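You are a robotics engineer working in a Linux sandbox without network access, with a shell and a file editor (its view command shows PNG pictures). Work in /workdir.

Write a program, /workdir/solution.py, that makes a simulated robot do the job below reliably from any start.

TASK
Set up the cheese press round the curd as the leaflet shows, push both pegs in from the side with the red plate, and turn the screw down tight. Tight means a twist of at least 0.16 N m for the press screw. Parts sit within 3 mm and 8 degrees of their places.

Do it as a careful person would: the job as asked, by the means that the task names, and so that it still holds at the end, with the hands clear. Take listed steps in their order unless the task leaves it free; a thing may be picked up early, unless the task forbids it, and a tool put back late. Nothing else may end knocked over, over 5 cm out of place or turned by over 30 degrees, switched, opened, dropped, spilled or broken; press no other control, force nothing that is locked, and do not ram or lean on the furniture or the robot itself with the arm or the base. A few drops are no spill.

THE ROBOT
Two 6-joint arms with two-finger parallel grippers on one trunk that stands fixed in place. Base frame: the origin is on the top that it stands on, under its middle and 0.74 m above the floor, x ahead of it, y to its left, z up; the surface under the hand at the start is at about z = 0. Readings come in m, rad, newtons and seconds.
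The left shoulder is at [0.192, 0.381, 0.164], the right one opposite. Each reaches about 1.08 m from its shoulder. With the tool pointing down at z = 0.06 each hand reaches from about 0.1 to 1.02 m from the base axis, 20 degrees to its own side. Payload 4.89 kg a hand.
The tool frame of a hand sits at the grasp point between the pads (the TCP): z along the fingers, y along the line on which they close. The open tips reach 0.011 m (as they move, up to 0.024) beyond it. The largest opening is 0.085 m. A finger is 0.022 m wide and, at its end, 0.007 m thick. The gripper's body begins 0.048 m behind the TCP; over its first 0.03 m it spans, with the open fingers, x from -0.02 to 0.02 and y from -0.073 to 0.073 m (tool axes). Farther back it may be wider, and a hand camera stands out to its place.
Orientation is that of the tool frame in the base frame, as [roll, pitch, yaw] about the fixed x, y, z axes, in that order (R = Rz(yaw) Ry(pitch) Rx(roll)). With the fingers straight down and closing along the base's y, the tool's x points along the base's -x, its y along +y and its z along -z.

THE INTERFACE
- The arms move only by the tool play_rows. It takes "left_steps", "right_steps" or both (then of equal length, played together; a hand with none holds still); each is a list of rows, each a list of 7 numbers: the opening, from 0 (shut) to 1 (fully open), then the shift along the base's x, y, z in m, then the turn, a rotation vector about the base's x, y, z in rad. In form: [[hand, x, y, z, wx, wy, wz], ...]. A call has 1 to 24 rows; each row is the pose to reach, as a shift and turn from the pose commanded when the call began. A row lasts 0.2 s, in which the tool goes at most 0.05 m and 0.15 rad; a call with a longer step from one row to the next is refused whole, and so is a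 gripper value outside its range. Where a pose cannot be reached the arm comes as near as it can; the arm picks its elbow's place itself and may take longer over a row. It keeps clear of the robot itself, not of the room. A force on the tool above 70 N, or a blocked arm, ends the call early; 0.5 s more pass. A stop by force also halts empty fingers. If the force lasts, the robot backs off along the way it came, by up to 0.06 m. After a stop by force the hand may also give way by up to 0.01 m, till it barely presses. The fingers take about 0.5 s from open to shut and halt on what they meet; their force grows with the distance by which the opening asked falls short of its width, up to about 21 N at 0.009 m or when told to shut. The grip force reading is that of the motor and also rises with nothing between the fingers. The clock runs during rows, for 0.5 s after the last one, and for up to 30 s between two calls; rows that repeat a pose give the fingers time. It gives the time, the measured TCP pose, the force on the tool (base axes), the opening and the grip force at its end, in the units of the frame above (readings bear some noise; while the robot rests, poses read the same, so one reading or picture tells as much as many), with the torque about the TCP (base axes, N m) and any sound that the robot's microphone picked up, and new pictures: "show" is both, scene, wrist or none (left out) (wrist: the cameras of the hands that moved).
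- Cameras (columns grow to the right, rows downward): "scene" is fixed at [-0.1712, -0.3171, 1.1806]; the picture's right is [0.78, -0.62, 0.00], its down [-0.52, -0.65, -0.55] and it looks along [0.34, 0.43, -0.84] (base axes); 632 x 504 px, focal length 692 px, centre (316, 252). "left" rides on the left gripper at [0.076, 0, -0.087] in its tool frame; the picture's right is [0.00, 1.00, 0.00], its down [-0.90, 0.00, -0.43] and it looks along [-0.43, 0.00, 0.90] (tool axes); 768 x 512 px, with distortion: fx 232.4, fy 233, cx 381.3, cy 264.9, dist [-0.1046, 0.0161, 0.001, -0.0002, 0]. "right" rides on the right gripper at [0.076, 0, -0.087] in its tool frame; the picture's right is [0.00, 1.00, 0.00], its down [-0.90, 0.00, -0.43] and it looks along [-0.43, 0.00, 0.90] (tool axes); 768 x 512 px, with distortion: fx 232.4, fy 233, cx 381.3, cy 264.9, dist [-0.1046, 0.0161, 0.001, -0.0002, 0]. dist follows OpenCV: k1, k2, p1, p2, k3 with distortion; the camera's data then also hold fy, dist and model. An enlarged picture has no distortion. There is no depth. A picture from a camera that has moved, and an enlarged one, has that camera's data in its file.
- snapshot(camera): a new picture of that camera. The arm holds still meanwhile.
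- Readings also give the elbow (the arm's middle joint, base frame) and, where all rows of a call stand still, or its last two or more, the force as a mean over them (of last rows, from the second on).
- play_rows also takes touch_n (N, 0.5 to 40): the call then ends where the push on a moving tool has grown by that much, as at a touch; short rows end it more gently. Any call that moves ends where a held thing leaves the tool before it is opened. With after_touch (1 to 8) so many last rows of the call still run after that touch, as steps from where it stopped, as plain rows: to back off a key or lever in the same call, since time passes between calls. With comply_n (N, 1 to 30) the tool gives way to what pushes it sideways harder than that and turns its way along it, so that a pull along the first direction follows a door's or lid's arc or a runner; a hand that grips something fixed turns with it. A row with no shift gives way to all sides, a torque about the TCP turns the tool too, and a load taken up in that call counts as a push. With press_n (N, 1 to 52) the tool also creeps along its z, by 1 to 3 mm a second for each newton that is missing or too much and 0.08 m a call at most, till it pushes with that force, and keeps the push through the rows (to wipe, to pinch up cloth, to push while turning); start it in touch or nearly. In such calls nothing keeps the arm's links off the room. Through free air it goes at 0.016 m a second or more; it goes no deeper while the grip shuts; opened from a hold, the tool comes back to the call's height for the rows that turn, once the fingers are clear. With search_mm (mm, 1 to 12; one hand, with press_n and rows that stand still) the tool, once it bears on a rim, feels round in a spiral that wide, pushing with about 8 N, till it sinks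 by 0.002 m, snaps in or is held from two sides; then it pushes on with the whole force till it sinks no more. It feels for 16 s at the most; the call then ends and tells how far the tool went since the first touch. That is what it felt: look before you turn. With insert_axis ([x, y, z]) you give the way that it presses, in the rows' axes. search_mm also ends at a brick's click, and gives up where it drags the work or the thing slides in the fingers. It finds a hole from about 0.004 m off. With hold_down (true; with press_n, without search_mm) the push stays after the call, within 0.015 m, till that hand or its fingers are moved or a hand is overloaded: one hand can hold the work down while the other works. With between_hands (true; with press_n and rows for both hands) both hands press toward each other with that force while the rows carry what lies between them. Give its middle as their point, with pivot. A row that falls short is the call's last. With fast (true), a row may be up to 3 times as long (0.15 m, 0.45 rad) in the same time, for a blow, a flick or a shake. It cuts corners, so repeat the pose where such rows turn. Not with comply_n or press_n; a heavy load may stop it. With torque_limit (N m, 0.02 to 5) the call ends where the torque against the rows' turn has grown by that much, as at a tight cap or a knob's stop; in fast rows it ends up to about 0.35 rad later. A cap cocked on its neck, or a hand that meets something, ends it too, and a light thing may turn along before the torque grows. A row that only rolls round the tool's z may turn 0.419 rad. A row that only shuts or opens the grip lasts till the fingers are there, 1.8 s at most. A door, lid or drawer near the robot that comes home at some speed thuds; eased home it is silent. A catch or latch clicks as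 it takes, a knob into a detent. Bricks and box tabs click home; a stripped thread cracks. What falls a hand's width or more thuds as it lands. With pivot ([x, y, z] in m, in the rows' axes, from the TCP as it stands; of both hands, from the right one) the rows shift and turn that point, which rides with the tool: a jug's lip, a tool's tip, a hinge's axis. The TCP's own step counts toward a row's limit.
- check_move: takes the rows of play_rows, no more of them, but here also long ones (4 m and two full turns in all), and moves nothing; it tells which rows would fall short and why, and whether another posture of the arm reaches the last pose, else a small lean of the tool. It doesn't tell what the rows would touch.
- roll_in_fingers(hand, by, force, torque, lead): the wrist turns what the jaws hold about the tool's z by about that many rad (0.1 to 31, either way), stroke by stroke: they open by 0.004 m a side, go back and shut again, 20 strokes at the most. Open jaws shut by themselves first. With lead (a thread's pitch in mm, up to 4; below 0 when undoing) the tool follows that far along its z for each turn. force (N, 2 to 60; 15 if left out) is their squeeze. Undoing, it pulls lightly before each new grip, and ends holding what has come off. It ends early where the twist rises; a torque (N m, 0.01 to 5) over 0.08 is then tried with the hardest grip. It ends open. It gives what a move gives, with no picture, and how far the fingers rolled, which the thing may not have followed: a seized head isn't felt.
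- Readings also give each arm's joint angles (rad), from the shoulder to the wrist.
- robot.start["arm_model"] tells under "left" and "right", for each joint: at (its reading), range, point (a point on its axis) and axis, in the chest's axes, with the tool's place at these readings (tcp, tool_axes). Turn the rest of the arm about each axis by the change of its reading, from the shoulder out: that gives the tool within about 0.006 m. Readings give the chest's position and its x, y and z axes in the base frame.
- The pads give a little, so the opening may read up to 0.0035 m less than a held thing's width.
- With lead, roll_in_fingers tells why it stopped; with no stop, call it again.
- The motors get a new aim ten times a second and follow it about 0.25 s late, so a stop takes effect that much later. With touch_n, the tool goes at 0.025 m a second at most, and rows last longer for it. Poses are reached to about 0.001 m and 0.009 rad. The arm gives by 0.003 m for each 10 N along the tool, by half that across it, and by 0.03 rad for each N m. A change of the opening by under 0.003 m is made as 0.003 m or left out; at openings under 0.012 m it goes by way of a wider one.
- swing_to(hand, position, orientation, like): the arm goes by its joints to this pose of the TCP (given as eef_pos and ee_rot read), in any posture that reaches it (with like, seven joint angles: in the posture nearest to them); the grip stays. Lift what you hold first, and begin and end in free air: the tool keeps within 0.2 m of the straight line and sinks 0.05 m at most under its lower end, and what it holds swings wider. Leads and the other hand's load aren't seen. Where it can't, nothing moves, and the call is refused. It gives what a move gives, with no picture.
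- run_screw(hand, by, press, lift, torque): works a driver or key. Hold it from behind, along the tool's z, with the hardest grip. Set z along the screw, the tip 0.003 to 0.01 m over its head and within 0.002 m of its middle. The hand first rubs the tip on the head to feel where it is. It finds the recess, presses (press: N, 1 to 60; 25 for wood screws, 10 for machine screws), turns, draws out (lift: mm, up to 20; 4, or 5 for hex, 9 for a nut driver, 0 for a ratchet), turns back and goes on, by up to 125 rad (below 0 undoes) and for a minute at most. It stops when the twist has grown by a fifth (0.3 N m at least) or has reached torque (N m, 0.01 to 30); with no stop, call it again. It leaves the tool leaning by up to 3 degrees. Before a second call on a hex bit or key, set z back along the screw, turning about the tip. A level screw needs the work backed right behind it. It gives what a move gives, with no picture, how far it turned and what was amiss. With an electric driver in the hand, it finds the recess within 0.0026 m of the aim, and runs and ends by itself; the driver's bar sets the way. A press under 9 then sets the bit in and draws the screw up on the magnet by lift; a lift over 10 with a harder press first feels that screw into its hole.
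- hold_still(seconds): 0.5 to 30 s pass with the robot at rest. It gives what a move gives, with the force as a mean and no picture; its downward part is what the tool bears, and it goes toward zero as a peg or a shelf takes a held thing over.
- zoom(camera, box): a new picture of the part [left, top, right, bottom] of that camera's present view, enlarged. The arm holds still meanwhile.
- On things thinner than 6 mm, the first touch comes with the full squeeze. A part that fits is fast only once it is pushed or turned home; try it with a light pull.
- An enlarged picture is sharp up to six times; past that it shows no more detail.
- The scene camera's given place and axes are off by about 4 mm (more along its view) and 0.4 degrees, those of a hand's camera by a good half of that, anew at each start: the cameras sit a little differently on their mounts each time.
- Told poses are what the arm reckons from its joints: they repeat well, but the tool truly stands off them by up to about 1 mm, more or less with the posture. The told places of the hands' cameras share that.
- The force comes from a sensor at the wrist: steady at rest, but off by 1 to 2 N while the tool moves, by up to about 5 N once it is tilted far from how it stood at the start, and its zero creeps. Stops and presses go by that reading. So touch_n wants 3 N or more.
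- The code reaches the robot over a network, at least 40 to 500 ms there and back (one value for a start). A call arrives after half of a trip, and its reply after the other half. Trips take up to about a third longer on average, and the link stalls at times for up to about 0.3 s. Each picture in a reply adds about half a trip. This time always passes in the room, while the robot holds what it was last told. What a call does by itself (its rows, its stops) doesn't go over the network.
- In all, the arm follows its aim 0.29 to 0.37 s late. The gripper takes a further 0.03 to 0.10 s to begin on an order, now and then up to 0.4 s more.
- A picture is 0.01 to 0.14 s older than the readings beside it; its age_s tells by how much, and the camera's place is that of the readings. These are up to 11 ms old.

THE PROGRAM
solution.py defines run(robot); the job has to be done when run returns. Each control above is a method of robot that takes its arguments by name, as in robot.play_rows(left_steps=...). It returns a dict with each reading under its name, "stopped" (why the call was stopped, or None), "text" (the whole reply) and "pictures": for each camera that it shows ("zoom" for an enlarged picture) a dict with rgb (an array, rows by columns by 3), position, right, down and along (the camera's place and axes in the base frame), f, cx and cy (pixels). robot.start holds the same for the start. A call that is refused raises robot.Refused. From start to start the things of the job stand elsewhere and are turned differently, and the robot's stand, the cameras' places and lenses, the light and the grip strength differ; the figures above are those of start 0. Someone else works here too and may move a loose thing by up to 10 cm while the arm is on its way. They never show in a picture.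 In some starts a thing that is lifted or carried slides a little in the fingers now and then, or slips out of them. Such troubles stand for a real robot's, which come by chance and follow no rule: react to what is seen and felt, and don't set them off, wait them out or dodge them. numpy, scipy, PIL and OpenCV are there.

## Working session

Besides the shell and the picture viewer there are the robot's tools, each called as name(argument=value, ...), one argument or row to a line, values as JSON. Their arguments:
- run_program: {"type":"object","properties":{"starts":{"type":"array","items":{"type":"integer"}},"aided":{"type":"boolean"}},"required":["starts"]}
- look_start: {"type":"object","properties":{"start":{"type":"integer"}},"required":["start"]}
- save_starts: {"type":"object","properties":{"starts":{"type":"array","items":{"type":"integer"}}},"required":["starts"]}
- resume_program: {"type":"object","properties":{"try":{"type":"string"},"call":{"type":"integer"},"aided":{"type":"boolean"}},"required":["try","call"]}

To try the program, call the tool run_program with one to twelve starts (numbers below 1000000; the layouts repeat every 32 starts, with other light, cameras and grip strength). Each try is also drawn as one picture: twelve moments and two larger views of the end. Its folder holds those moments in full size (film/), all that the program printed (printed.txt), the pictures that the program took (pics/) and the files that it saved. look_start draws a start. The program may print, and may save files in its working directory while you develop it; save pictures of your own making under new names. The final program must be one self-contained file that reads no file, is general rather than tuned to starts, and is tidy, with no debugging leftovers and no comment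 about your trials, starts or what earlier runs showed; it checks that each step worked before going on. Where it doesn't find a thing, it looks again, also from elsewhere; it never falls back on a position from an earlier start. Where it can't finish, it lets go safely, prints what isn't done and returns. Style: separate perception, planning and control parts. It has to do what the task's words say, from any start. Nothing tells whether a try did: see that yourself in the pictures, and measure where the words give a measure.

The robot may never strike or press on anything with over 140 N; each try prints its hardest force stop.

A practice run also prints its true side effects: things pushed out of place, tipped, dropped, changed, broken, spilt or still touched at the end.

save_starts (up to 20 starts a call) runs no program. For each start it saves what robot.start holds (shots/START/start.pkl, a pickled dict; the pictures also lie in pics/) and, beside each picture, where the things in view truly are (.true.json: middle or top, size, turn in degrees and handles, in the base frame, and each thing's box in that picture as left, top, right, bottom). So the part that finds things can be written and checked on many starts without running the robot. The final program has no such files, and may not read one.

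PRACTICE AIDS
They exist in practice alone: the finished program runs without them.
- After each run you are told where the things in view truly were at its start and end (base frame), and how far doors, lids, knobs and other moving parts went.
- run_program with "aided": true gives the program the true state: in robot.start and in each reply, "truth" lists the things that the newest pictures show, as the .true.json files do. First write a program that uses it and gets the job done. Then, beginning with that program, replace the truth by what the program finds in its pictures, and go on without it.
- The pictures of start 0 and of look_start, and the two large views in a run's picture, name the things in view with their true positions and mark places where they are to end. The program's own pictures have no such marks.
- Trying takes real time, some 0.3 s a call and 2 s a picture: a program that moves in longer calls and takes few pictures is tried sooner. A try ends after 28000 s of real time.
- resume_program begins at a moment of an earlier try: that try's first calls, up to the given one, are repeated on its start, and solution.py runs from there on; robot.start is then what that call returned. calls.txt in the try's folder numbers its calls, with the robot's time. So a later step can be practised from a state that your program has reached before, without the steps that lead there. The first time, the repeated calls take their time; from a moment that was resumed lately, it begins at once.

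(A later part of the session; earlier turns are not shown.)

```bash
cd /workdir && cat src/30_camera.py src/34_finder.py
```

```text
# ======================================================================================
# Perception: pictures, and fitting the models' edges to them
# ======================================================================================


# Ranges of warmth, greenness and brightness, as logarithms relative to the table's colour.
COLOURS = {"table": ((-0.14, 0.17), (-0.05, 0.05), (-1.0, 0.6)), "blue": ((-2, -0.14), (-0.12, 0.06), (-3, 1)),
           "green": ((-2, 0.1), (0.12, 1), (-2, 1)), "red": ((0.3, 3), (-1, -0.13), (-2, 1)),
           "wood": ((0.48, 1.3), (0.0, 0.17), (-1.0, 1)), "brass": ((0.35, 3), (0.0, 0.5), (-1.4, 1)),
           "brown": ((0.48, 1.4), (-0.12, -0.005), (-1.6, 0.1)), "cream": ((0.36, 0.72), (0.0, 0.09), (-0.6, 1)),
           "white": ((0.17, 0.5), (-0.04, 0.03), (-0.9, 1)), "paper": ((0.2, 0.7), (-0.04, 0.07), (-0.3, 1)),
           "steel": ((0.15, 0.62), (-0.045, 0.035), (-2, 1)), "black": ((-0.1, 0.58), (-0.08, 0.05), (-3, -0.55))}
COLOUR_SOFTNESS = (0.1, 0.025, 0.2)


def tints_of(rgb):
    r, g, b = np.moveaxis(np.log(np.asarray(rgb, np.float32) + 10), -1, 0)
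    return np.stack([r - b, g - (r + b) / 2, (r + g + b) / 3], -1)


def likeness(tints, colour):
    """How well tints go with a colour, from 0 to 1."""
    (low, high), soft = np.float32(COLOURS[colour]).T, np.float32(COLOUR_SOFTNESS)
    a, b, c = np.moveaxis(np.clip(np.minimum(tints - low, high - tints) / soft + 0.5, 0, 1), -1, 0)
    return a * b * c


class Camera:
    """How a camera truly sits on its mount, and the tint in which it shows the table."""

    def __init__(self):
        self.correction = np.eye(4)
        self.doubt = np.array([2.5 * MM] * 3 + [0.004] * 3)
        self.samples = []

    def learn_table(self, rgb):
        tints = tints_of(rgb[::6, ::6]).reshape(-1, 3)
        self.samples.append(tints[(tints[:, 0] < -0.1) & (tints[:, 2] > 4.2)])

    def table_tint(self, tints):
        """The table's tint in one picture, whose exposure is its own."""
        table = np.median(np.vstack(self.samples), 0)
        tints = tints[::4, ::4].reshape(-1, 3)
        alike = (np.abs(tints - table) < (0.08, 0.03, 0.8)).all(1)
        return np.float32([*table[:2], np.percentile(tints[alike, 2], 60) if alike.mean() > 0.03 else table[2]])


class View:
    """One undistorted picture with its camera, the tools' poses and the robot's shapes at that moment."""

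    def __init__(self, picture, camera, told, tools, screens):
        self.rgb = np.ascontiguousarray(picture["rgb"], np.uint8)
        self.camera, self.told, self.tools, self.screens = camera, told, tools, screens
        self.lens = np.array([[picture["f"], 0, picture["cx"] - 0.5], [0, picture["f"], picture["cy"] - 0.5], [0, 0, 1]])
        self.size = np.array(self.rgb.shape[1::-1])
        self.levels = {}

    @property
    def pose(self):
        return self.told @ self.camera.correction

    @property
    def eye(self):
        return self.pose[:3, 3]

    @cached_property
    def tints(self):
        tints = tints_of(cv2.GaussianBlur(self.rgb, (0, 0), 0.8))
        return tints - self.camera.table_tint(tints)

    @cached_property
    def unscreened(self):
        """A mask of the pixels that show no part of the robot."""
        columns, rows = np.meshgrid(*[np.arange(3.5, n, 8) for n in self.size])
        rays = unit(np.stack([columns, rows, 1 + 0 * rows], -1).reshape(-1, 3) @ (self.pose[:3, :3] @ np.linalg.inv(self.lens)).T)
        far = np.minimum(self.eye[2] / np.maximum(-rays[:, 2], 1e-3), 0.85)[:, None]
        robot = hidden(self.eye + far * rays, self.eye, self.screens) | hidden(self.eye + 0.16 * rays, self.eye, self.screens)
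        robot = cv2.dilate(robot.reshape(rows.shape).astype(np.float32), np.ones((3, 3)))
        return 1 - cv2.resize(robot, tuple(self.size), interpolation=cv2.INTER_LINEAR).round()

    def project(self, points):
        """Pixel positions of points; far outside the picture for those behind the camera."""
        p = apply(inverse(self.pose), points) @ self.lens.T
        return np.where(p[..., 2:] > 0.01, p[..., :2] / np.maximum(p[..., 2:], 0.01), -1e4)

    def shows(self, pixels, border=2):
        return np.all((pixels >= border) & (pixels <= self.size - 1 - border), -1)

    def colours_at(self, pixels, blur):
        """Colours at an array of pixel positions, in the picture smoothed by about `blur` pixels."""
        level = max(0, int(round(2 * np.log2(max(blur, 0.7) / 0.7))))
        if level not in self.levels:
            self.levels[level] = cv2.GaussianBlur(self.rgb.astype(np.float32), (0, 0), 0.7 * 2 ** (level / 2))
        return cv2.remap(self.levels[level], pixels.astype(np.float32), None, cv2.INTER_LINEAR,
                         borderMode=cv2.BORDER_REPLICATE)


class Guess:
    """A body's pose, in the base frame or in the frame of the tool that carries it.

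    `doubt` holds the spreads of its shift and turn along the axes of `pivot`."""

    def __init__(self, body, T, doubt, pivot=None, carrier=None):
        self.body, self.T, self.carrier = body, T, carrier
        self.doubt = np.asarray(doubt, float)
        self.pivot = shift(apply(T, body.middle)) if pivot is None else pivot
        self.moved = np.zeros(6)
        self.support, self.seen = 0.0, 0.0

    def carried(self, view, T):
        return view.tools[self.carrier] @ T if self.carrier else T

    def move(self, step):
        self.T = self.pivot @ shift(step[:3]) @ turn(step[3:]) @ inverse(self.pivot) @ self.T
        self.pivot = self.pivot @ shift(step[:3])
        self.moved += step


Probes = namedtuple("Probes", "point slope weight scale offsets strength")


def probe_edges(view, body, T, screens, span):
    """Look for edges in the picture, up to `span` to each side of the body's visible outline."""
    outline = body.outline(apply(inverse(T), view.eye))
    point, tangent, normal = apply(T, outline.point), outline.tangent @ T[:3, :3].T, outline.normal @ T[:3, :3].T
    keep = view.shows(view.project(point), 4)
    keep[keep] = ~hidden(point[keep] + 0.3 * MM * normal[keep], view.eye, [(body, T)] + screens)
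    if keep.sum() < 4:
        return None
    point, tangent, weight = point[keep], tangent[keep], outline.weight[keep]
    pixel = view.project(point)
    motion = np.stack([(view.project(point + 1e-5 * axis) - pixel) / 1e-5 for axis in np.eye(3)], -1)
    along = np.einsum("nij,nj->ni", motion, tangent)
    across = unit(along)[:, ::-1] * [1, -1]
    slope = np.einsum("ni,nij->nj", across, motion)
    scale = np.linalg.norm(slope, axis=1)
    weight = weight * np.clip(np.linalg.norm(along, axis=1) / scale, 0, 1)

    reach = max(span * np.median(scale), 4.0)
    stride = max(reach / 24, 0.5)
    ticks = np.arange(-int(reach / stride) - 2, int(reach / stride) + 3) * stride
    rung = unit(along) * max(stride, min(0.4 * MM * np.median(scale), 2.5))
    profile = sum(view.colours_at((pixel + k * rung)[:, None] + ticks[:, None] * across[:, None], stride)
                  for k in (-1, 0, 1)) / 3
    profile = np.log(profile + 25)
    change = (profile[:, 2:] - profile[:, :-2]) / (2 * stride) * max(stride, 1.0)
    bright = change.mean(-1)
    contrast = np.sqrt(bright ** 2 + 3 * np.sum((change - bright[..., None]) ** 2, -1))
    before, here, after = contrast[:, :-2], contrast[:, 1:-1], contrast[:, 2:]
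    peaks = np.where((here > before) & (here >= after), here, 0)
    best = np.argsort(-peaks, axis=1)[:, :6]
    before, here, after, peaks = (np.take_along_axis(a, best, 1) for a in (before, here, after, peaks))
    offsets = ticks[2:-2][best] + stride * np.clip(0.5 * (after - before) / (2 * here - before - after + 1e-9), -1, 1)
    strength = peaks ** 2 / (peaks ** 2 + 0.025 ** 2) * np.sqrt(peaks / (peaks.max(1, keepdims=True) + 1e-9))
    return Probes(point, slope, weight, scale, offsets, strength)


def twist_slopes(probes, pivot):
    """How each probe's edge moves in the picture with a shift and turn along the pivot's axes."""
    lever = np.cross(probes.point - pivot[:3, 3], probes.slope)
    return np.hstack([probes.slope @ pivot[:3, :3], lever @ pivot[:3, :3]])


def fit_edges(guesses, views, scenery=(), spans=(6 * MM, 2.5 * MM, MM), cameras=()):
    """Move the guesses (and correct the given cameras) till their edges meet those in the views.

    Each guess is left with `support`, the share of its outline that was found."""
    doubt = np.concatenate([g.doubt for g in guesses] + [c.doubt for c in cameras])
    corrected = np.zeros(6 * len(cameras))
    for span in spans:
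        found, rows, owner = [], [], []
        for view, (i, guess) in itertools.product(views, enumerate(guesses)):
            screens = [(g.body, g.carried(view, g.T)) for g in guesses if g is not guess] + list(scenery) + view.screens
            probes = probe_edges(view, guess.body, guess.carried(view, guess.T), screens, span)
            if probes is not None:
                row = np.zeros((len(probes.point), len(doubt)))
                row[:, 6 * i:6 * i + 6] = twist_slopes(probes, guess.carried(view, guess.pivot))
                if view.camera in cameras:
                    column = 6 * (len(guesses) + cameras.index(view.camera))
                    row[:, column:column + 6] = -twist_slopes(probes, view.pose)
                found.append(probes)
                rows.append(row)
                owner += [i] * len(row)
        if not found:
            for guess in guesses:
                guess.support = guess.seen = 0.0
            return guesses
        probes, slopes, owner = join(found), np.vstack(rows), np.array(owner)
        moved = np.concatenate([g.moved for g in guesses] + [corrected])
        noise = np.hypot(0.4 * MM * probes.scale, 1.0)
        step = np.zeros(len(doubt))
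        for width in np.geomspace(0.6 * span, 0.15 * span, 14):
            sigma = np.maximum(width * probes.scale, 0.9)
            share = probes.strength * np.exp(-0.5 * ((probes.offsets - (slopes @ step)[:, None]) / sigma[:, None]) ** 2)
            total = share.sum(1)
            target = np.sum(share * probes.offsets, 1) / (total + 1e-12)
            weight = probes.weight * total / (total + 0.15) / (noise ** 2 + sigma ** 2)
            step = np.linalg.solve((slopes.T * weight) @ slopes + np.diag(doubt ** -2),
                                   slopes.T @ (weight * target) - moved * doubt ** -2)
        miss = np.abs(probes.offsets - (slopes @ step)[:, None]) / np.maximum(0.5 * MM * probes.scale, 1.2)[:, None]
        met = np.max(np.minimum(1.5 * probes.strength, 1) * np.exp(-0.5 * miss ** 4), 1)
        for i, guess in enumerate(guesses):
            guess.move(step[6 * i:6 * i + 6])
            weight = probes.weight[owner == i]
            guess.seen = weight.sum()
            guess.support = float(weight @ met[owner == i] / (guess.seen + 5))
        corrected += step[6 * len(guesses):]
        for camera, change in zip(cameras, step[6 * len(guesses):].reshape(-1, 6)):
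            camera.correction = camera.correction @ shift(change[:3]) @ turn(change[3:])
    return guesses


def colour_votes(kind, T, view, scenery):
    """For the points of a thing's surface that a view should show: their colours, and how well the view agrees."""
    points, normals, colours = skin_of(kind)
    points, normals = apply(T, points), normals @ T[:3, :3].T
    pixels = view.project(points)
    shown = view.shows(pixels) & (np.sum(normals * unit(view.eye - points), 1) > 0.25) & colours.astype(bool)
    shown[shown] = ~hidden(points[shown] + MM * normals[shown], view.eye, [(BODIES[kind], T)] + scenery + view.screens)
    columns, rows = np.round(pixels[shown]).astype(int).T
    tints, colours = view.tints[rows, columns], colours[shown]
    votes = np.zeros(len(colours))
    for colour in set(colours):
        votes[colours == colour] = likeness(tints[colours == colour], colour)
    return colours, votes


def colour_match(kind, T, views, scenery):
    """The share of a thing's surface that has the right colour in the views."""
    votes = np.concatenate([colour_votes(kind, T, view, scenery)[1] for view in views])
    return votes.sum() / (len(votes) + 2)
# ======================================================================================
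# Perception: finding things on the table
# ======================================================================================

Sighting = namedtuple("Sighting", "kind T score")


class Layers:
    """Level slices of the space over a part of the table, coloured as the views show them."""

    CELL = 3 * MM

    def __init__(self, views, low, high):
        self.views, self.low = views, np.asarray(low, float)
        self.shape = tuple(np.ceil((high - self.low) / self.CELL).astype(int))
        self.pictures, self.sheets = {}, {}

    def summed(self, pictures, z):
        """One picture for each view, laid on the level z and added up."""
        cells = np.array([[0, self.CELL, self.low[0]], [self.CELL, 0, self.low[1]], [0, 0, z], [0, 0, 1]])
        return sum(cv2.warpPerspective(picture, view.lens @ inverse(view.pose)[:3] @ cells, self.shape[::-1],
                                       flags=cv2.INTER_LINEAR | cv2.WARP_INVERSE_MAP)
                   for view, picture in zip(self.views, pictures))

    def sheet(self, colour, level):
        """For each cell of a level: the share of the views that show this colour there."""
        if colour not in self.pictures:
            self.pictures[colour] = [view.unscreened * (likeness(view.tints, colour) if colour else 1) for view in self.views]
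        if (colour, level) not in self.sheets:
            total = self.summed(self.pictures[colour], level * self.CELL)
            self.sheets[colour, level] = (total / (self.sheet(None, level) + 0.2) if colour else total).astype(np.float16)
        return self.sheets[colour, level]

    def match(self, template, cells, yaw):
        """How well a template fits with its middle over each of the cells."""
        points, colours, weights = template
        steps = np.round(apply(turn(Z, yaw), points) / self.CELL).astype(int)
        score = np.zeros(len(cells[0]), np.float32)
        for (i, j, level), colour, weight in zip(steps, colours, weights):
            flat = (cells[0] + i) * self.shape[1] + cells[1] + j
            score += np.float32(weight) * self.sheet(colour, level).take(flat, mode="clip")
        return score


def template_of(kind, rest):
    """Points that should show the thing's colours (weights over 0) and points beside it that should not."""
    points, normals, colours = (a[skin_of(kind)[2].astype(bool)] for a in skin_of(kind))
    reach = np.clip(BODIES[kind].radius / 8, 6 * MM, 0.02)
    inside, beside = apply(rest, points - MM * normals), apply(rest, points + reach * normals)
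    upward = normals @ rest[2, :3]
    clear = (np.abs(upward) < 0.5) & (BODIES[kind].depth(points + reach * normals) > 0.7 * reach)
    groups = [(inside, np.flatnonzero(upward > -0.5), 1.0), (beside, np.flatnonzero(clear), -0.7)]
    rng = np.random.default_rng(0)
    groups = [(p, rng.permutation(chosen)[:60], weight) for p, chosen, weight in groups]
    return (np.vstack([p[chosen] for p, chosen, _ in groups]), np.concatenate([colours[chosen] for _, chosen, _ in groups]),
            np.concatenate([np.full(len(chosen), weight / max(len(chosen), 1)) for _, chosen, weight in groups]))


def candidates(layers, kind, rest, count):
    """The poses of this way of resting that go best with the colours, as (score, pose)."""
    body, template = BODIES[kind], template_of(kind, rest)
    points, colours, weights = template
    k = np.argmin(np.hypot(points[:, 0], points[:, 1]) + (weights < 0))
    spread_by = int(np.hypot(*points[k, :2]) / layers.CELL) + 1
    likely = ndimage.maximum_filter(layers.sheet(colours[k], round(points[k, 2] / layers.CELL)) > 0.45, 2 * spread_by + 1)
    stride = max(1, int(body.radius / 0.06))
    cells = tuple(stride * c for c in np.nonzero(likely[::stride, ::stride]))
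    if not len(cells[0]):
        return []
    upright = abs(rest[2, 2]) > 0.99
    span = 2 * np.pi / (FOLDS.get(kind, np.inf) if upright else 1)
    width = np.hypot(points[:, 0], points[:, 1]).max()
    yaws = np.linspace(0, span, max(1, int(span * width / (2.2 * stride * layers.CELL))), endpoint=False)
    scores = np.array([layers.match(template, cells, yaw) for yaw in yaws])
    places = np.column_stack(cells) * layers.CELL + layers.low
    found = []
    while len(found) < count and scores.max() > 0.2:
        a, c = np.unravel_index(np.argmax(scores), scores.shape)
        found.append((float(scores[a, c]), shift(*places[c], 0) @ turn(Z, yaws[a]) @ rest))
        alike = np.abs(wrap(yaws - yaws[a])) < (2.2 if not upright or kind in ("base", "rest") else 4)
        scores[np.ix_(alike, np.linalg.norm(places - places[c], axis=1) < 0.7 * width + 0.01)] = 0
    return found


def resting_guess(kind, T, spread=0.01, give=1.0):
    """A guess that a thing is about here and rests as it does now; `give` loosens its height and lean."""
    body, axis = BODIES[kind], T[:3, 2]
    middle = apply(T, body.middle)
    if abs(axis[2]) > 0.9:
        spin = 1e-4 if kind not in FOLDS and kind != "screw" else 0.2
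        return Guess(body, T, [spread, spread, 0.7 * MM * give, 0.004 * give, 0.004 * give, spin],
                     shift(*middle[:2], lowest_point(kind, T)))
    roll = 0.3 if kind == "screw" else 0.004 * give
    return Guess(body, T, [0.7 * MM * give, spread, spread, 0.2, 0.008 * give, roll], frame(middle, axis, Z))


def nearest_views(views, point, count):
    """The views that show a point best."""
    def merit(view):
        pixel = view.project(point)
        if not view.shows(pixel, 10) or not view.unscreened[int(pixel[1]), int(pixel[0])]:
            return 0.0
        return view.lens[0, 0] / np.linalg.norm(view.eye - point)

    return sorted((view for view in views if merit(view)), key=merit, reverse=True)[:count]


def settle(kind, T, views, scenery, spread=0.01, give=1.0, spans=(7 * MM, 3 * MM, 1.5 * MM)):
    """Fits a thing to the views from a rough pose; the score tells how well its edges and colours then agree."""
    if not views:
        return Sighting(kind, T, 0.0)
    guess = resting_guess(kind, T, spread, give)
    fit_edges([guess], views, scenery, spans)
    return Sighting(kind, guess.T, guess.support * colour_match(kind, guess.T, views, scenery) ** 0.5)


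def overlap(a, b):
    """Whether two sighted things would stand in each other."""
    def share(p, q):
        points = apply(inverse(q.T) @ p.T, skin_of(p.kind)[0] - MM * skin_of(p.kind)[1])
        return np.mean(BODIES[q.kind].depth(points, MM) < 0)

    return max(share(a, b), share(b, a)) > 0.06


def find_things(views, wanted, known, low, high):
    """Looks for things of the wanted kinds within a rectangle; `known` holds the sightings of others."""
    layers = Layers(views, low, high)
    rough = [(score, kind, T) for kind in set(wanted) for rest in rests_of(kind)
             for score, T in candidates(layers, kind, rest, wanted.count(kind) + 2)]
    rough.sort(key=lambda entry: -entry[0])
    return rough
```

```bash
cd /workdir && cat src/40_scene.py src/50_kinematics.py src/52_routes.py
```

```text
# ======================================================================================
# Perception: what is known of the table
# ======================================================================================


class Thing:
    """One part of the kit; T is its pose, or None while it is not known where it is."""

    def __init__(self, name, kind):
        self.name, self.kind, self.body = name, kind, BODIES[kind]
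        self.T = None
        self.fitted = False

    @property
    def middle(self):
        return apply(self.T, self.body.middle)


class Scene:
    """The kit's parts, and a map of everything else that stands on the table."""

    LOW, HIGH, CELL = np.array([-0.1, -0.95, 0.0]), np.array([0.85, 0.95, 0.4]), 0.005

    def __init__(self, bases):
        self.things = {name: Thing(name, name.split()[0]) for name in (
            "base", "dish", "drainer", "curd", "hoop", "follower", "block",
            "post 1", "post 2", "beam", "peg 1", "peg 2", "screw")}
        self.stand = stand_capsules(bases)
        self.table, self.wall = 0.0, 0.715
        self.shape = np.round((self.HIGH - self.LOW) / self.CELL).astype(int)
        self.clutter = None

    def __getitem__(self, name):
        return self.things[name]

    def known(self, ignore=()):
        return [t for t in self.things.values() if t.T is not None and t not in ignore]

    def scenery(self, ignore=()):
        return [(t.body, t.T) for t in self.known(ignore)]

    def set_clutter(self, heights):
        """Takes the height of the other things over each cell of the table."""
        solid = (np.arange(self.shape[2]) + 0.25) * self.CELL < heights[..., None]
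        self.heights = heights
        self.clutter = (ndimage.distance_transform_edt(~solid) * self.CELL - self.CELL / 2).astype(np.float32)

    def distance(self, points, within, ignore=()):
        """How far points are from the clutter and the parts; only a lower bound beyond `within`."""
        flat = points.reshape(-1, 3)
        within = np.broadcast_to(within, points.shape[:-1]).ravel()
        free = np.ones(len(flat))
        if self.clutter is not None:
            cells = (flat - self.LOW) / self.CELL - 0.5
            free = ndimage.map_coordinates(self.clutter, cells.T, order=1, mode="nearest").astype(float)
            free = np.maximum(free, flat[:, 2] - self.HIGH[2])
        free = np.minimum(free, self.wall - flat[:, 0])
        for thing in self.known(ignore):
            offset = flat - thing.middle
            near = np.flatnonzero(np.einsum("ij,ij->i", offset, offset) < (thing.body.radius + within) ** 2)
            if len(near):
                free[near] = np.minimum(free[near], thing.body.depth(apply(inverse(thing.T), flat[near]), within[near]))
        return free.reshape(points.shape[:-1])
# ======================================================================================
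# Planning: kinematics
# ======================================================================================


class Kinematics:
    """Closed-form kinematics of one arm; the left arm is the mirror image of the right."""

    JOINTS = [0, 1, 3, 4, 5, 6]

    def __init__(self, model, chest):
        point = np.array(model["point"])[self.JOINTS] + chest
        axis = np.array(model["axis"])[self.JOINTS]
        self.mirror = np.array([1.0, np.sign(axis[0, 2]), 1.0])
        self.limits = np.array(model["range"])[self.JOINTS] + [0.04, -0.04]
        self.base = point[0]
        across = axis[1] * self.mirror[1]
        self.shoulder_offset, self.elbow_offset, _, self.wrist_offset = (point[1:5] - self.base) @ across
        self.upper_arm = np.linalg.norm(np.cross(point[2] - point[1], across))
        self.forearm = np.linalg.norm(np.cross(point[3] - point[2], across))
        self.wrist = abs((point[5] - point[4]) @ axis[4])
        self.hand = abs((np.array(model["tcp"]) + chest - point[4]) @ axis[5])

    def chain(self, q):
        """For rows of joint angles: named points and directions of the arm, and the tool's poses."""
        q = np.atleast_2d(q)
        cos, sin = (lambda a: np.cos(a)[:, None]), (lambda a: np.sin(a)[:, None])
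        out, side = cos(q[:, 0]) * X + sin(q[:, 0]) * Y, cos(q[:, 0]) * Y - sin(q[:, 0]) * X
        pitch, lean = q[:, 1] + q[:, 2] - q[:, 3], q[:, 4] - np.pi / 2
        link = cos(pitch) * out - sin(pitch) * Z
        tool_z = -cos(lean) * (sin(pitch) * out + cos(pitch) * Z) - sin(lean) * side
        tool_x = -cos(q[:, 5]) * link - sin(q[:, 5]) * np.cross(tool_z, link)
        elbow = self.upper_arm * (sin(q[:, 1]) * out + cos(q[:, 1]) * Z)
        wrist = elbow + self.forearm * (sin(q[:, 1] + q[:, 2]) * out + cos(q[:, 1] + q[:, 2]) * Z)
        knuckle = wrist + self.wrist_offset * side + self.wrist * link
        side, link, tool_z, tool_x, elbow, wrist, knuckle = (
            v * self.mirror for v in (side, link, tool_z, tool_x, elbow, wrist, knuckle))
        T = np.tile(np.eye(4), (len(q), 1, 1))
        T[:, :3] = np.stack([tool_x, np.cross(tool_z, tool_x), tool_z, self.base + knuckle + self.hand * tool_z], -1)
        return dict(side=side, link=link, elbow=self.base + elbow, wrist=self.base + wrist,
                    knuckle=self.base + knuckle, tool=T)

    def forward(self, q):
        return self.chain(q)["tool"][0]

    def solve(self, poses):
        """Joint angles, elbow up, for one or more tool poses; NaN where there are none."""
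        T = np.reshape(poses, (-1, 4, 4))
        tool_x, tool_z = T[:, :3, 0] * self.mirror, T[:, :3, 2] * self.mirror
        knuckle = (T[:, :3, 3] - self.base) * self.mirror - self.hand * tool_z
        dot = lambda a, b: np.sum(a * b, -1)
        with np.errstate(invalid="ignore", divide="ignore"):
            pan = wrap(np.arctan2(knuckle[:, 1], knuckle[:, 0])
                       - np.arcsin(self.wrist_offset / np.hypot(knuckle[:, 0], knuckle[:, 1])))
            out = np.outer(np.cos(pan), X) + np.outer(np.sin(pan), Y)
            lean = np.arcsin(np.clip(-dot(tool_z, np.cross(Z, out)), -1, 1))
            pitch = np.arctan2(-dot(tool_z, out), -tool_z[:, 2])
            link = np.cos(pitch)[:, None] * out - np.outer(np.sin(pitch), Z)
            wrist = knuckle - self.wrist * link
            roll = np.arctan2(-dot(tool_x, np.cross(tool_z, link)), -dot(tool_x, link))
        q = self.from_polar(np.column_stack([pan, dot(wrist, out), wrist[:, 2], pitch, lean, roll]))
        return q if np.ndim(poses) == 3 else q[0]

    def to_polar(self, q):
        """A posture as pan, the wrist's reach and height, and the hand's pitch, lean and roll."""
        lengths, angles = np.array([self.upper_arm, self.forearm]), np.array([q[1], q[1] + q[2]])
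        return np.array([q[0], lengths @ np.sin(angles), lengths @ np.cos(angles), q[1] + q[2] - q[3],
                         q[4] - np.pi / 2, q[5]])

    def from_polar(self, rows):
        pan, far, high, pitch, lean, roll = rows.T
        with np.errstate(invalid="ignore"):
            elbow = np.arccos((far ** 2 + high ** 2 - self.upper_arm ** 2 - self.forearm ** 2)
                              / (2 * self.upper_arm * self.forearm))
            shoulder = np.arctan2(far, high) - np.arctan2(self.forearm * np.sin(elbow),
                                                          self.upper_arm + self.forearm * np.cos(elbow))
            q = np.column_stack([pan, shoulder, elbow, shoulder + elbow - pitch, lean + np.pi / 2, roll])
            usable = np.all((q > self.limits[:, 0]) & (q < self.limits[:, 1]), 1) & (elbow > 0.3) & (np.abs(lean) < 1.25)
        q[~usable] = np.nan
        return q

    def sweep(self, a, b):
        """Closely spaced joint angles from one polar posture to another."""
        travel = np.abs(b - a) @ [max(a[1], b[1]) + 0.2, 1, 1, 0.35, 0.35, 0.12]
        return self.from_polar(a + np.linspace(0, 1, int(travel / 0.012) + 2)[:, None] * (b - a))
# ======================================================================================
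# Planning: clearance and routes
# ======================================================================================

Load = namedtuple("Load", "thing T")


@lru_cache(None)
def load_spheres(kind):
    points = BODIES[kind].skin(7 * MM)[0]
    points = points[np.linspace(0, len(points) - 1, min(len(points), 140)).astype(int)]
    return np.column_stack([points, np.zeros(len(points)), np.full(len(points), 0.5 * MM)])


class Mover:
    """One arm with a given opening and load, checked against the scene."""

    LINK_MARGIN = 0.012
    LINK_SPHERES = (4, 12, 4, 12, 5, 4, 4)

    def __init__(self, scene, kinematics, gap, load=None, ignore=(), others=()):
        self.scene, self.kinematics, self.others = scene, kinematics, list(others)
        self.ignore = set(ignore) | ({load.thing} if load else set())
        self.hand = hand_spheres(round(gap / MM))
        if load:
            carried = load_spheres(load.thing.kind)
            self.hand = np.vstack([self.hand, np.column_stack([apply(load.T, carried[:, :3]), carried[:, 3:]])])

    def spheres(self, q):
        """Centres (pose, sphere, 3), radii and margins of the spheres that stand for arm, hand and load."""
        centres, radii = [], []
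        for (start, end, radius), n in zip(arm_capsules(self.kinematics, q), self.LINK_SPHERES):
            centres.append(start[:, None] + np.linspace(0, 1, n)[:, None] * (end - start)[:, None])
            radii += [radius] * n
        tool = self.kinematics.chain(q)["tool"]
        centres.append(np.einsum("nij,sj->nsi", tool[:, :3, :3], self.hand[:, :3]) + tool[:, None, :3, 3])
        return (np.concatenate(centres, 1), np.append(radii, self.hand[:, 3]),
                np.append([self.LINK_MARGIN] * len(radii), self.hand[:, 4]))

    def room(self, q, floor=True):
        """For rows of joint angles: how much room is left beyond the margins (negative: too close)."""
        q = np.atleast_2d(q)
        room = np.full(len(q), -1.0)
        usable = ~np.isnan(q).any(1)
        if not usable.any():
            return room
        centres, radii, margins = self.spheres(q[usable])
        needed = radii + margins
        free = self.scene.distance(centres, needed + 0.04, self.ignore)
        if floor:
            free = np.minimum(free, centres[..., 2] - self.scene.table)
        free -= needed
        links = np.cumsum(self.LINK_SPHERES)
        for capsule in self.scene.stand:
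            free[:, links[2]:] = np.minimum(free, capsule.depth(centres) - needed - 0.004)[:, links[2]:]
        for capsule in self.others:
            free = np.minimum(free, capsule.depth(centres) - needed - 0.015)
        inner, outer = slice(0, links[1]), slice(links[4], None)
        between = np.linalg.norm(centres[:, outer, None] - centres[:, None, inner][:, :, ::2], axis=-1)
        free[:, outer] = np.minimum(free[:, outer], (between - radii[inner][::2]).min(2) - needed[outer] - 0.004)
        forearm, hand = slice(links[2], links[3]), slice(links[6], None)
        between = np.linalg.norm(centres[:, hand, None] - centres[:, None, forearm][:, :, 3::2], axis=-1)
        free[:, hand] = np.minimum(free[:, hand], between.min(2) - radii[links[2]] - needed[hand])
        room[usable] = free.min(1)
        return room

    def room_along(self, poses, floor=True):
        """The least room on a run of tool poses; negative also where a joint would have to jump."""
        q = self.kinematics.solve(np.array(poses))
        if np.isnan(q).any() or (len(q) > 1 and np.abs(np.diff(q, axis=0)).max() > 0.6):
            return -1.0
        return self.room(q, floor).min()

    def route(self, start, goal, spare=(0.02, 0.008, 0.0)):
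        """Legs (arrays of joint angles) that lead from one posture to another, low and with room to spare."""
        k = self.kinematics
        a, b = k.to_polar(start), k.to_polar(goal)
        end_room = self.room([start, goal])

        def clear(legs, wanted):
            q = np.vstack(legs)
            if np.isnan(q).any():
                return False
            tool = k.chain(q)["tool"][:, :3, 3]
            limit = np.full(len(q), wanted)
            for end, room in zip((0, -1), end_room):
                away = np.linalg.norm(tool - tool[end], axis=1) + 0.1 * np.abs(q - q[end]).max(1)
                limit = np.minimum(limit, min(room, 0.004) - MM + 0.2 * np.maximum(away - 0.03, 0))
            return all((self.room(q[s]) >= limit[s]).all() for s in (slice(3, None, 6), slice(None)))

        def raised(c, high, far=None):
            c = c.copy()
            c[2] = max(c[2], high)
            c[1] = min(c[1] if far is None else far, np.sqrt(max(0.79 ** 2 - c[2] ** 2, 0)))
            return c

        def candidates():
            yield [a, b]
            heights = min(a[2], b[2]) + np.array([0.04, 0.08, 0.12, 0.16, 0.2, 0.25, 0.3, 0.36])
            for high in heights:
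                yield [a, raised(a, high), raised(b, high), b]
            for high, far in itertools.product(heights[1::2], (0.35, 0.5, 0.22)):
                yield [a, raised(a, high), raised(a, high, far), raised(b, high, far), raised(b, high), b]
            rng = np.random.default_rng(0)
            for _ in range(40):
                via = raised(a + rng.uniform(-0.2, 1.2, 6) * (b - a), rng.uniform(0.25, 0.5), rng.uniform(0.2, 0.6))
                yield [a, raised(a, a[2] + rng.uniform(0, 0.25)), via, raised(b, b[2] + rng.uniform(0, 0.25)), b]

        for wanted in spare:
            for corners in candidates():
                legs = [k.sweep(c, d) for c, d in zip(corners, corners[1:]) if np.abs(c - d).max() > 1e-4]
                if not legs or clear(legs, wanted):
                    return legs
        return None
```

```bash
cd /workdir && cat src/54_grasps.py src/60_arm.py dev/surv.py dev/t.py dev/offline.py dev/devkit.py dev/draw.py dev/mont.py dev/load.py dev/build.py
```

```text
# ======================================================================================
# Planning: grasps
# ======================================================================================

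Grasp = namedtuple("Grasp", "T width gap opening cost")
Grasp.__doc__ = "The tool's pose in the part's frame, the width held, the open gap, the gap asked for, and a penalty."


def pinch(point, approach, closing, depth, width, play, opening=0.0, cost=0.0):
    """A grasp whose finger tips reach `depth` past `point`; lengths in millimetres."""
    origin = MM * np.asarray(point, float) + (depth * MM - finger_reach(width * MM)) * approach
    return Grasp(frame(origin, approach, np.cross(closing, approach)), width * MM,
                 min((width + 2 * play) * MM, FULL_GAP), opening * MM, cost)


def from_above(lowest, depth, width, play, tilts, closing=Y, offset=0.0, opening=0.0, cost=0.0):
    """Grasps across an upright part, leaning by the given degrees; the pads stay above `lowest`."""
    across = np.cross(closing, Z)
    return [pinch(offset * across + (lowest + depth * np.cos(t) + 11 * abs(np.sin(t))) * Z,
                  np.sin(t) * across - np.cos(t) * Z, closing, depth, width, play, opening, cost + abs(t))
            for t in np.radians(tilts)]


def grasps_for(kind):
    if kind == "dish":
        wall = unit([0, 7.6, 22])
        return [pinch(np.array([0, 52.4, 11.5]) + 11 * abs(np.sin(t)) * wall, np.sin(t) * X - np.cos(t) * wall,
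                      np.cross(wall, X), 0, 3, 7, cost=abs(t)) for t in np.radians([0, -15, 15])] + \
               [g._replace(T=g.T @ turn(Z, np.pi)) for g in [pinch([0, 52.4, 11.5], -wall, np.cross(wall, X), 0, 3, 7)]]
    if kind == "drainer":
        return from_above(8, 4, 76, 5, [0])
    if kind == "curd":
        return from_above(15.5, 8, 56, 12, [0, -20, 20], opening=51.5)
    if kind == "hoop":
        return from_above(24, 12, 66.8, 9, [0, -20, 20])
    if kind == "follower":
        return from_above(13, 8, 22, 10, [0, -20, 20])
    if kind == "block":
        return from_above(5, 8, 39.6, 10, [0, -20, 20])
    if kind == "post":
        return (from_above(153, 18, 20, 14, [0, -20, 20], closing=Y)
                + from_above(153, 18, 18, 14, [0, -20, 20], closing=X))
    if kind == "beam":
        return from_above(4, 8, 36, 10, [0, -20, 20])
    if kind == "peg":
        return [pinch([0, 0, 57], Y, s * X, 5, 15.6, 8) for s in (-1, 1)]
    if kind == "screw":
        return [pinch([0, 0, 80], np.sin(t) * s * Y - np.cos(t) * Z, X * r, 8, 52, 10) for t in np.radians([45])
                for s in (1,) for r in (-1,)]


def slide(poses, directions, distances):
    """For each pose, the poses shifted along its direction by the distances."""
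    moved = np.repeat(poses[:, None], len(distances), 1)
    moved[..., :3, 3] += np.asarray(distances)[:, None] * np.reshape(directions, (-1, 1, 3))
    return moved


def room_on(mover, lines):
    """The least room on each line of tool poses; negative also where a joint would have to jump."""
    q = mover.kinematics.solve(lines.reshape(-1, 4, 4)).reshape(*lines.shape[:2], 6)
    usable = np.abs(np.diff(q, axis=1, prepend=q[:, :1])).max((1, 2)) < 0.5
    room = np.full(len(lines), -1.0)
    if usable.any():
        room[usable] = mover.room(q[usable].reshape(-1, 6)).reshape(-1, lines.shape[1]).min(1)
    return room


def strain(kinematics, tools):
    """A penalty for postures near the limits of the wrist's roll and the elbow's stretch."""
    q = kinematics.solve(tools)
    return np.nan_to_num(0.03 * np.abs(q[:, 5]) + 2 * np.maximum(np.abs(q[:, 5]) - 2.6, 0)
                         + np.maximum(0.7 - q[:, 2], 0), nan=9)


def crowding(room):
    return np.where(room < 0, np.inf, 1.5 * (1 - np.clip(room / 0.012, 0, 1)) ** 2)


STANDOFF = 0.075


def best_pick(arm, thing, grasp):
    """The cost of the best way for an arm to take a thing with a grasp, and the tool's pose for it."""
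    tools = thing.T @ symmetries(thing.kind) @ grasp.T
    tools = tools[tools[:, 2, 2] < -0.35]
    if not len(tools):
        return np.inf, None
    room = room_on(arm.mover(grasp.gap, None, [thing]), slide(tools, -tools[:, :3, 2], np.linspace(0, STANDOFF, 7)))
    tools, room = tools[room >= 0], room[room >= 0]
    if not len(tools):
        return np.inf, None
    room = np.minimum(room, room_on(arm.mover(grasp.width, None, [thing]), tools[:, None]))
    loaded = arm.mover(grasp.width, Load(thing, inverse(grasp.T)))
    room = np.minimum(room, room_on(loaded, slide(tools, Z, [0.03, 0.045, 0.06])) + 0.004)
    cost = crowding(room) + strain(arm.kinematics, tools) + 0.8 * (1 + tools[:, 2, 2])
    return cost.min(), tools[np.argmin(cost)]


Place = namedtuple("Place", "T way entry play")
Place.__doc__ = "A part's goal pose, the way it moves into it, from how far, and the room for opening the fingers."


def best_place(arm, load, width, place):
    """The cost of the best way to bring a load to its place, and its pose there."""
    goals = place.T @ symmetries(load.thing.kind)
    tools = goals @ inverse(load.T)
    goals, tools = goals[tools[:, 2, 2] < -0.3], tools[tools[:, 2, 2] < -0.3]
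    if not len(tools):
        return np.inf, None
    room = room_on(arm.mover(width, None, [load.thing]), slide(tools, -place.way, np.linspace(0, place.entry, 6)))
    room = np.minimum(room, room_on(arm.mover(width, load), slide(tools, -place.way, [place.entry + 0.015])))
    opened = arm.mover(min(width + 2 * place.play, FULL_GAP), None, [load.thing])
    room = np.minimum(room, room_on(opened, slide(tools, -tools[:, :3, 2], np.linspace(0, STANDOFF, 6))))
    cost = crowding(room) + strain(arm.kinematics, tools) + 0.8 * (1 + tools[:, 2, 2])
    return cost.min(), goals[np.argmin(cost)]


Transfer = namedtuple("Transfer", "cost arm grasp tool goal")


def plan_transfer(arms, thing, place):
    """The ways of taking a thing to its place, the best first."""
    found = []
    for arm, grasp in itertools.product(arms, grasps_for(thing.kind)):
        cost, tool = best_pick(arm, thing, grasp)
        if np.isfinite(cost):
            more, goal = best_place(arm, Load(thing, inverse(grasp.T)), grasp.width, place)
            if np.isfinite(more):
                far = np.linalg.norm((tool - goal)[:3, 3]) + np.linalg.norm(goal[:2, 3] - arm.kinematics.base[:2])
                found.append(Transfer(cost + more + grasp.cost + 0.3 * far, arm, grasp, tool, goal))
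    return sorted(found, key=lambda transfer: transfer.cost)


def place_of(scene, thing):
    """Where a part belongs, going by the parts that it rests on."""
    base = scene["base"].T

    def on(name, height, entry, play=4 * MM):
        return Place(pose(base[:3, :3], apply(scene[name].T, height * MM * Z)), -Z, entry * MM, play)

    side = -1 if thing.name.endswith("1") else 1
    if thing.kind == "post":
        return Place(base @ shift(side * POST_SPAN, 0, BASE_TOP - POST_FOOT), -Z, 0.03, 8 * MM)
    if thing.kind == "peg":
        hole = base @ shift(side * POST_SPAN, -BEAM_SIDE, BASE_TOP - POST_FOOT + POST_HOLE)
        return Place(hole @ turn(X, np.pi / 2) @ shift(-PEG_SHAFT * Z), base[:3, 1], 0.045, 4 * MM)
    return {"dish": lambda: on("base", 36, 12, 3 * MM), "drainer": lambda: on("dish", 3.8, 26, 1.6 * MM),
            "curd": lambda: on("drainer", 5, 22), "hoop": lambda: on("drainer", 5, 42),
            "follower": lambda: on("curd", 36, 22), "block": lambda: on("follower", 21.3, 18),
            "beam": lambda: on("base", 155, 54, 6 * MM), "screw": lambda: on("beam", 24, 12)}[thing.kind]()
# ======================================================================================
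# Control: the arms
# ======================================================================================


class Trouble(Exception):
    """A step did not go as planned."""


class Slipped(Trouble):
    """The load has left the hand."""


class Arm:
    """One arm with its gripper and camera. `aim` is the pose last commanded."""

    def __init__(self, rig, name):
        self.rig, self.name = rig, name
        self.kinematics = Kinematics(rig.state["arm_model"][name], rig.state["chest position"])
        self.camera = Camera()
        self.aim = self.tool
        self.opening = FULL_GAP
        self.load = None

    def reading(self, what):
        return np.array(self.rig.state[f"{self.name}_{what}"], float)

    @property
    def tool(self):
        return pose(Rotation.from_euler("xyz", self.reading("ee_rot")).as_matrix(), self.reading("eef_pos"))

    @property
    def joints(self):
        limits = self.kinematics.limits
        return np.clip(self.reading("joint angles")[Kinematics.JOINTS], limits[:, 0] + 1e-3, limits[:, 1] - 1e-3)

    @property
    def gap(self):
        return float(self.reading("finger_gap"))

    @property
    def other(self):
        return next(arm for arm in self.rig.arms if arm is not self)

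    def capsules(self, q=None):
        """The links and the hand's bulk as capsules."""
        q = self.joints if q is None else q
        T = self.kinematics.forward(q)
        hand = [((0, 0, -0.15), (0, 0, -0.1), 0.043), ((0, -0.045, -0.07), (0, 0.045, -0.07), 0.03),
                ((0, -0.04, -0.01), (0, 0.04, -0.01), 0.03), ((-0.04, 0, -0.1), (0.085, 0, -0.1), 0.028)]
        return ([Capsule(*c) for c in arm_capsules(self.kinematics, q)]
                + [Capsule(apply(T, a), apply(T, b), r) for a, b, r in hand])

    def mover(self, gap=None, load="own", ignore=(), others=()):
        return Mover(self.rig.scene, self.kinematics, self.gap if gap is None else gap,
                     self.load if load == "own" else load, ignore, others)

    def play(self, poses, **options):
        """One call through these poses; gives why it stopped, or None."""
        rows = [[min(max(self.opening / FULL_GAP, 0.0), 1.0), *(T[:3, 3] - self.aim[:3, 3]), *rotvec_between(self.aim, T)]
                for T in poses]
        stopped = self.rig.call("play_rows", **{f"{self.name}_steps": np.array(rows).tolist()}, **options)["stopped"]
        self.aim = self.tool if stopped or options.keys() & {"press_n", "comply_n"} else poses[-1]
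        return stopped

    def follow(self, legs, speed=1.0, **options):
        """Goes along legs of closely spaced poses, pausing at their ends; gives why it stopped, or None."""
        rows, last = [], self.aim
        for leg in legs:
            poses = [T for A, B in zip([last] + list(leg), leg) for T in line(A, B, 0.005 * speed, 0.02 * speed)]
            for T, after in zip(poses, poses[1:]):
                if (distance(last, after) > 0.046 * speed
                        or np.linalg.norm(rotvec_between(last, after)) > 0.14 * min(2 * speed, 1)):
                    rows.append(T)
                    last = T
            last = poses[-1]
            rows += [last, last]
        while rows:
            count = next(n for n in range(min(len(rows), 24), 0, -1)
                         if all(np.linalg.norm(rotvec_between(self.aim, T)) < 2.8 for T in rows[:n]))
            stopped = self.play(rows[:count], **options)
            if stopped:
                return stopped
            rows = rows[count:]
        return None

    def go(self, T, speed=1.0, **options):
        return self.follow([[T]], speed, **options)

    def grip(self, opening):
        self.opening = opening
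        self.play([self.aim] * 3)

    def view(self, picture):
        screens = [(capsule, np.eye(4)) for capsule in self.rig.scene.stand]
        for arm in self.rig.arms:
            capsules = arm.capsules()
            screens += [(capsule, np.eye(4)) for capsule in (capsules[:4] if arm is self else capsules[:8] + capsules[10:])]
            screens.append((gripper_body(round(arm.gap / MM)), arm.tool))
        return View(picture, self.camera, self.tool @ CAMERA_MOUNT, {arm.name: arm.tool for arm in self.rig.arms}, screens)


class Rig:
    """The robot: its latest readings, both arms and the scene before it."""

    def __init__(self, robot):
        self.robot, self.state = robot, dict(robot.start)
        self.lenses = {name: (robot.start["pictures"].get(name) or robot.snapshot(camera=name)["pictures"][name])
                       for name in ("left", "right")}
        self.arms = [Arm(self, name) for name in ("left", "right")]
        self.scene = Scene([arm.kinematics.base for arm in self.arms])

    def call(self, control, **arguments):
        reply = getattr(self.robot, control)(**arguments)
        self.state.update(reply)
        return reply

exec(open('/workdir/dev/offline.py').read())
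SURV=(1,2,4,6,7,9,12,15,16,17,18,19)
ALL={**NAMES,'leaflet':'leaflet','post holder':'holder','peg rest':'rest','curd saucer':'saucer'}
def survey_of(s,run=None):
    out,tr=pickle.load(open(f'/workdir/runs/{run or "022_start%d"%s}/survey.pkl','rb')); rig=Rig(FakeRobot(s%32 if s%32<20 else 0)); views=[]
    for o in out:
        rig.state=o['state']; arm=[a for a in rig.arms if a.name==o['arm']][0]
        arm.camera.learn_table(o['picture']['rgb']); views.append(arm.view(o['picture']))
    T=[]
    for t in tr+(truth_of(s%32) if s%32<20 else []):
        if not any(u['name']==t['name'] and np.linalg.norm(np.subtract(u['centre'],t['centre']))<0.01 for u in T): T.append(t)
    return rig,views,T
exec(open('/workdir/dev/surv.py').read())
W=[ALL[n] for n in ALL]+['post','peg','leaflet']
for s in (9,17):
    rig,views,tr=survey_of(s); t0=time.time()
    [v.unscreened for v in views]; print('masks',time.time()-t0)
    rough=find_things(views,W,[],np.array([-0.08,-0.85]),np.array([0.74,0.85])); print(time.time()-t0)
    for kind in sorted(set(W)):
        c=[t['centre'] for t in tr if ALL.get(t['name'])==kind]
        print(kind,*[f"{sc:.2f}/{min([np.linalg.norm(apply(T,BODIES[k].middle)-x) for x in c]+[0.999])*1000:.0f}" for sc,k,T in rough if k==kind])
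mont([(v.rgb[...,::-1]*(0.3+0.7*v.unscreened[...,None])).astype(np.uint8) for v in views[0:14:3]]+[(likeness(views[1].tints,'table')[...,None]*np.ones(3)*255).astype(np.uint8)],'/workdir/viz/a.png',3,0.7)
import sys,pickle,collections,time,types; sys.path.insert(0,'/workdir/dev')
from load import load; load(globals())
exec(open('/workdir/dev/devkit.py').read())
from mont import mont
from truth import truth as truth_of
class FakeRobot:
    def __init__(self,s): self.start=pickle.load(open(f'/workdir/shots/{s}/start.pkl','rb'))
def rig_of(s):
    rig=Rig(FakeRobot(s)); fill_from_truth(rig.scene,truth_of(s)); return rig
ORDER=['dish','drainer','curd','hoop','follower','block','post 1','post 2','beam','peg 1','peg 2','screw']
# ---- development helpers (not part of the final program)
import pickle, sys, time
sys.path.insert(0,'/workdir/dev')
exec(open('/workdir/dev/draw.py').read())
NAMES={'cheese press base':'base','whey dish':'dish','drainer':'drainer','round curd':'curd','mould hoop':'hoop','follower':'follower','pressure block':'block','press post':'post','cross beam':'beam','locking peg':'peg','press screw':'screw'}
def truth_pose(t):
    kind=NAMES[t['name']]; b=BODIES[kind]; yaw=np.radians(t['yaw']); tilt=np.radians(t['tilt'])
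    if kind=='peg': R=turn(Z,yaw)@turn(X,np.radians(84.6))
    elif kind=='screw' and tilt>1: R=turn(Z,yaw)@turn(X,tilt)
    else: R=turn(Z,yaw)
    T=shift(t['centre'])@R@shift(-b.middle)
    if kind not in('peg','screw') and abs(T[2,3])<0.002 and tilt==0: T[2,3]=0
    return T
def fill_from_truth(scene,truth):
    seen={}; H=np.zeros(scene.shape[:2]); gx,gy=np.meshgrid(*[scene.LOW[i]+(np.arange(scene.shape[i])+.5)*scene.CELL for i in (0,1)],indexing='ij')
    for t in truth:
        if t['name'] in NAMES:
            k=NAMES[t['name']]; seen[k]=seen.get(k,0)+1
            scene[k+(' %d'%seen[k] if k in('post','peg') else '')].T=truth_pose(t)
        else:
            p=apply(inverse(shift(t['centre'])@turn(Z,np.radians(t['yaw']))),np.stack([gx,gy,0*gx],-1)); s=t['size']
            m=(np.abs(p[...,0])<s[0]/2)&(np.abs(p[...,1])<s[1]/2)
            h=s[2]*np.clip((p[...,1]+s[1]/2)/0.15+0.03,0,1) if t['name']=='leaflet' else t['foot_top_z'][1]+0*gx
            H=np.where(m,np.maximum(H,h),H)
    H[gx>0.76]=1
    scene.set_clutter(H)
def travel(arm,T,speed=1.0):
    q=arm.kinematics.solve(T)
    if np.isnan(q).any(): return False
    m=arm.mover(others=arm.other.capsules())
    if m.room(q)[0]<0: return False
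    legs=m.route(arm.joints,q)
    if legs is None: return False
    if distance(arm.aim,arm.tool)>1.2*MM: arm.aim=arm.tool
    st=arm.follow([list(arm.kinematics.chain(l)['tool'][1:]) for l in legs]+[[T]],speed)
    if st: print('travel stopped',st)
    return True
def pack(v,**kw): return dict(rgb=v.rgb,told=v.told,focal=v.focal,centre=v.centre,dist=v.dist,tools=v.tools,**kw)
def fmt(T): return f"{np.round(T[:3,3]*1000,1)} z{np.round(T[:3,2],3)} yaw {np.degrees(np.arctan2(T[1,0],T[0,0])):.1f}"
class Counted:
    """robot proxy that numbers calls and writes a checkpoint before each"""
    def __init__(self,robot,n=0): self.__dict__.update(robot=robot,n=n,rig=None,truth=[],Refused=robot.Refused,start=robot.start)
    def __getattr__(self,name):
        f=getattr(self.robot,name)
        def g(**kw):
            if self.rig is not None: pickle.dump(snapshot_state(self.rig),open(f'ck{self.n:03d}.pkl','wb'))
            self.n+=1
            r=f(**kw)
            if r.get('truth'): self.truth=r['truth']
            return r
        return g
def snapshot_state(rig):
    return dict(things={n:dict((k,v) for k,v in t.__dict__.items() if k!='body') for n,t in rig.scene.things.items()},
        arms=[dict(corr=a.camera.correction,aim=a.aim,opening=a.opening,load=a.load and (a.load.thing.name,*a.load[1:])) for a in rig.arms],
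        state={k:v for k,v in rig.state.items() if k not in('pictures','truth')})
def begin(robot,resume=None):
    if resume is None:
        r=Counted(robot); rig=Rig(r); fill_from_truth(rig.scene,robot.start['truth']); start=dict(robot.start)
    else:
        d=f'/workdir/runs/{resume[0]}/'; start,heights=pickle.load(open(d+'first.pkl','rb')); ck=pickle.load(open(d+f'ck{resume[1]:03d}.pkl','rb'))
        r=Counted(robot,resume[1]); r.start={**ck['state'],**robot.start,'pictures':start['pictures']}; rig=Rig(r); rig.scene.set_clutter(heights)
        for n,t in ck['things'].items(): rig.scene[n].__dict__.update(t)
        for a,c in zip(rig.arms,ck['arms']):
            a.camera.correction=c['corr']; a.aim=c['aim']; a.opening=c['opening']; a.load=c['load'] and Load(rig.scene[c['load'][0]],*c['load'][1:])
    pickle.dump((start,rig.scene.heights),open('first.pkl','wb')); r.rig=rig
    return rig
def overlay(view,things,screens=(),crop=True,size=None,col=(0,255,0),pad=15):
    im=view.rgb[...,::-1].copy(); allp=[]
    for body,T in things:
        o=body.outline(apply(inverse(T),view.eye)); p=apply(T,o.point); n=o.normal@T[:3,:3].T
        k=~hidden(p+0.3*MM*n,view.eye,list(things)+list(screens)+view.screens)
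        allp.append((view.project(p[k]),o.weight[k]))
    uv=np.vstack([a for a,w in allp]); w=np.concatenate([w for a,w in allp]); ok=view.shows(uv,0); uv=uv[ok]; w=w[ok]
    lo=np.zeros(2,int); s=1
    if crop and len(uv):
        lo=np.maximum(uv.min(0)-pad,0).astype(int); hi=np.minimum(uv.max(0)+pad,view.size).astype(int)
        im=im[lo[1]:hi[1],lo[0]:hi[0]]
    if size:
        s=min(size[0]/im.shape[1],size[1]/im.shape[0]); im=cv2.resize(im,None,fx=s,fy=s,interpolation=cv2.INTER_CUBIC if s>1 else cv2.INTER_AREA)
    for (u,v),ww in zip((uv-lo+0.5)*s-0.5,w):
        if ww>0.1: cv2.circle(im,(int(round(u*16)),int(round(v*16))),14,col if ww>0.8 else (255,0,255),-1,cv2.LINE_AA,4)
    return im
import sys, cv2, numpy as np
def mont(files, out, cols=3, scale=1.0):
    ims=[cv2.imread(f) if isinstance(f,str) else f for f in files]
    h=max(i.shape[0] for i in ims); w=max(i.shape[1] for i in ims)
    rows=(len(ims)+cols-1)//cols
    M=np.zeros((rows*h,cols*w,3),np.uint8)
    for k,i in enumerate(ims):
        M[(k//cols)*h:(k//cols)*h+i.shape[0],(k%cols)*w:(k%cols)*w+i.shape[1]]=i
    if scale!=1: M=cv2.resize(M,None,fx=scale,fy=scale,interpolation=cv2.INTER_AREA)
    cv2.imwrite(out,M)
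if __name__=='__main__':
    mont(sys.argv[4:],sys.argv[1],int(sys.argv[2]),float(sys.argv[3]))
import glob,sys,os
def load(ns, upto=99, root='/workdir/src'):
    for f in sorted(glob.glob(root+'/*.py')):
        if int(os.path.basename(f)[:2])<=upto:
            exec(compile(open(f).read(),f,'exec'),ns)
import glob,sys
parts=[open(f).read().strip('\n') for f in sorted(glob.glob('/workdir/src/*.py'))]
src='\n\n\n'.join(parts)+'\n'
for extra in sys.argv[1:]:
    src+='\n\n'+open(extra).read()
open('/workdir/solution.py','w').write(src)
print(src.count('\n'),'lines')
```

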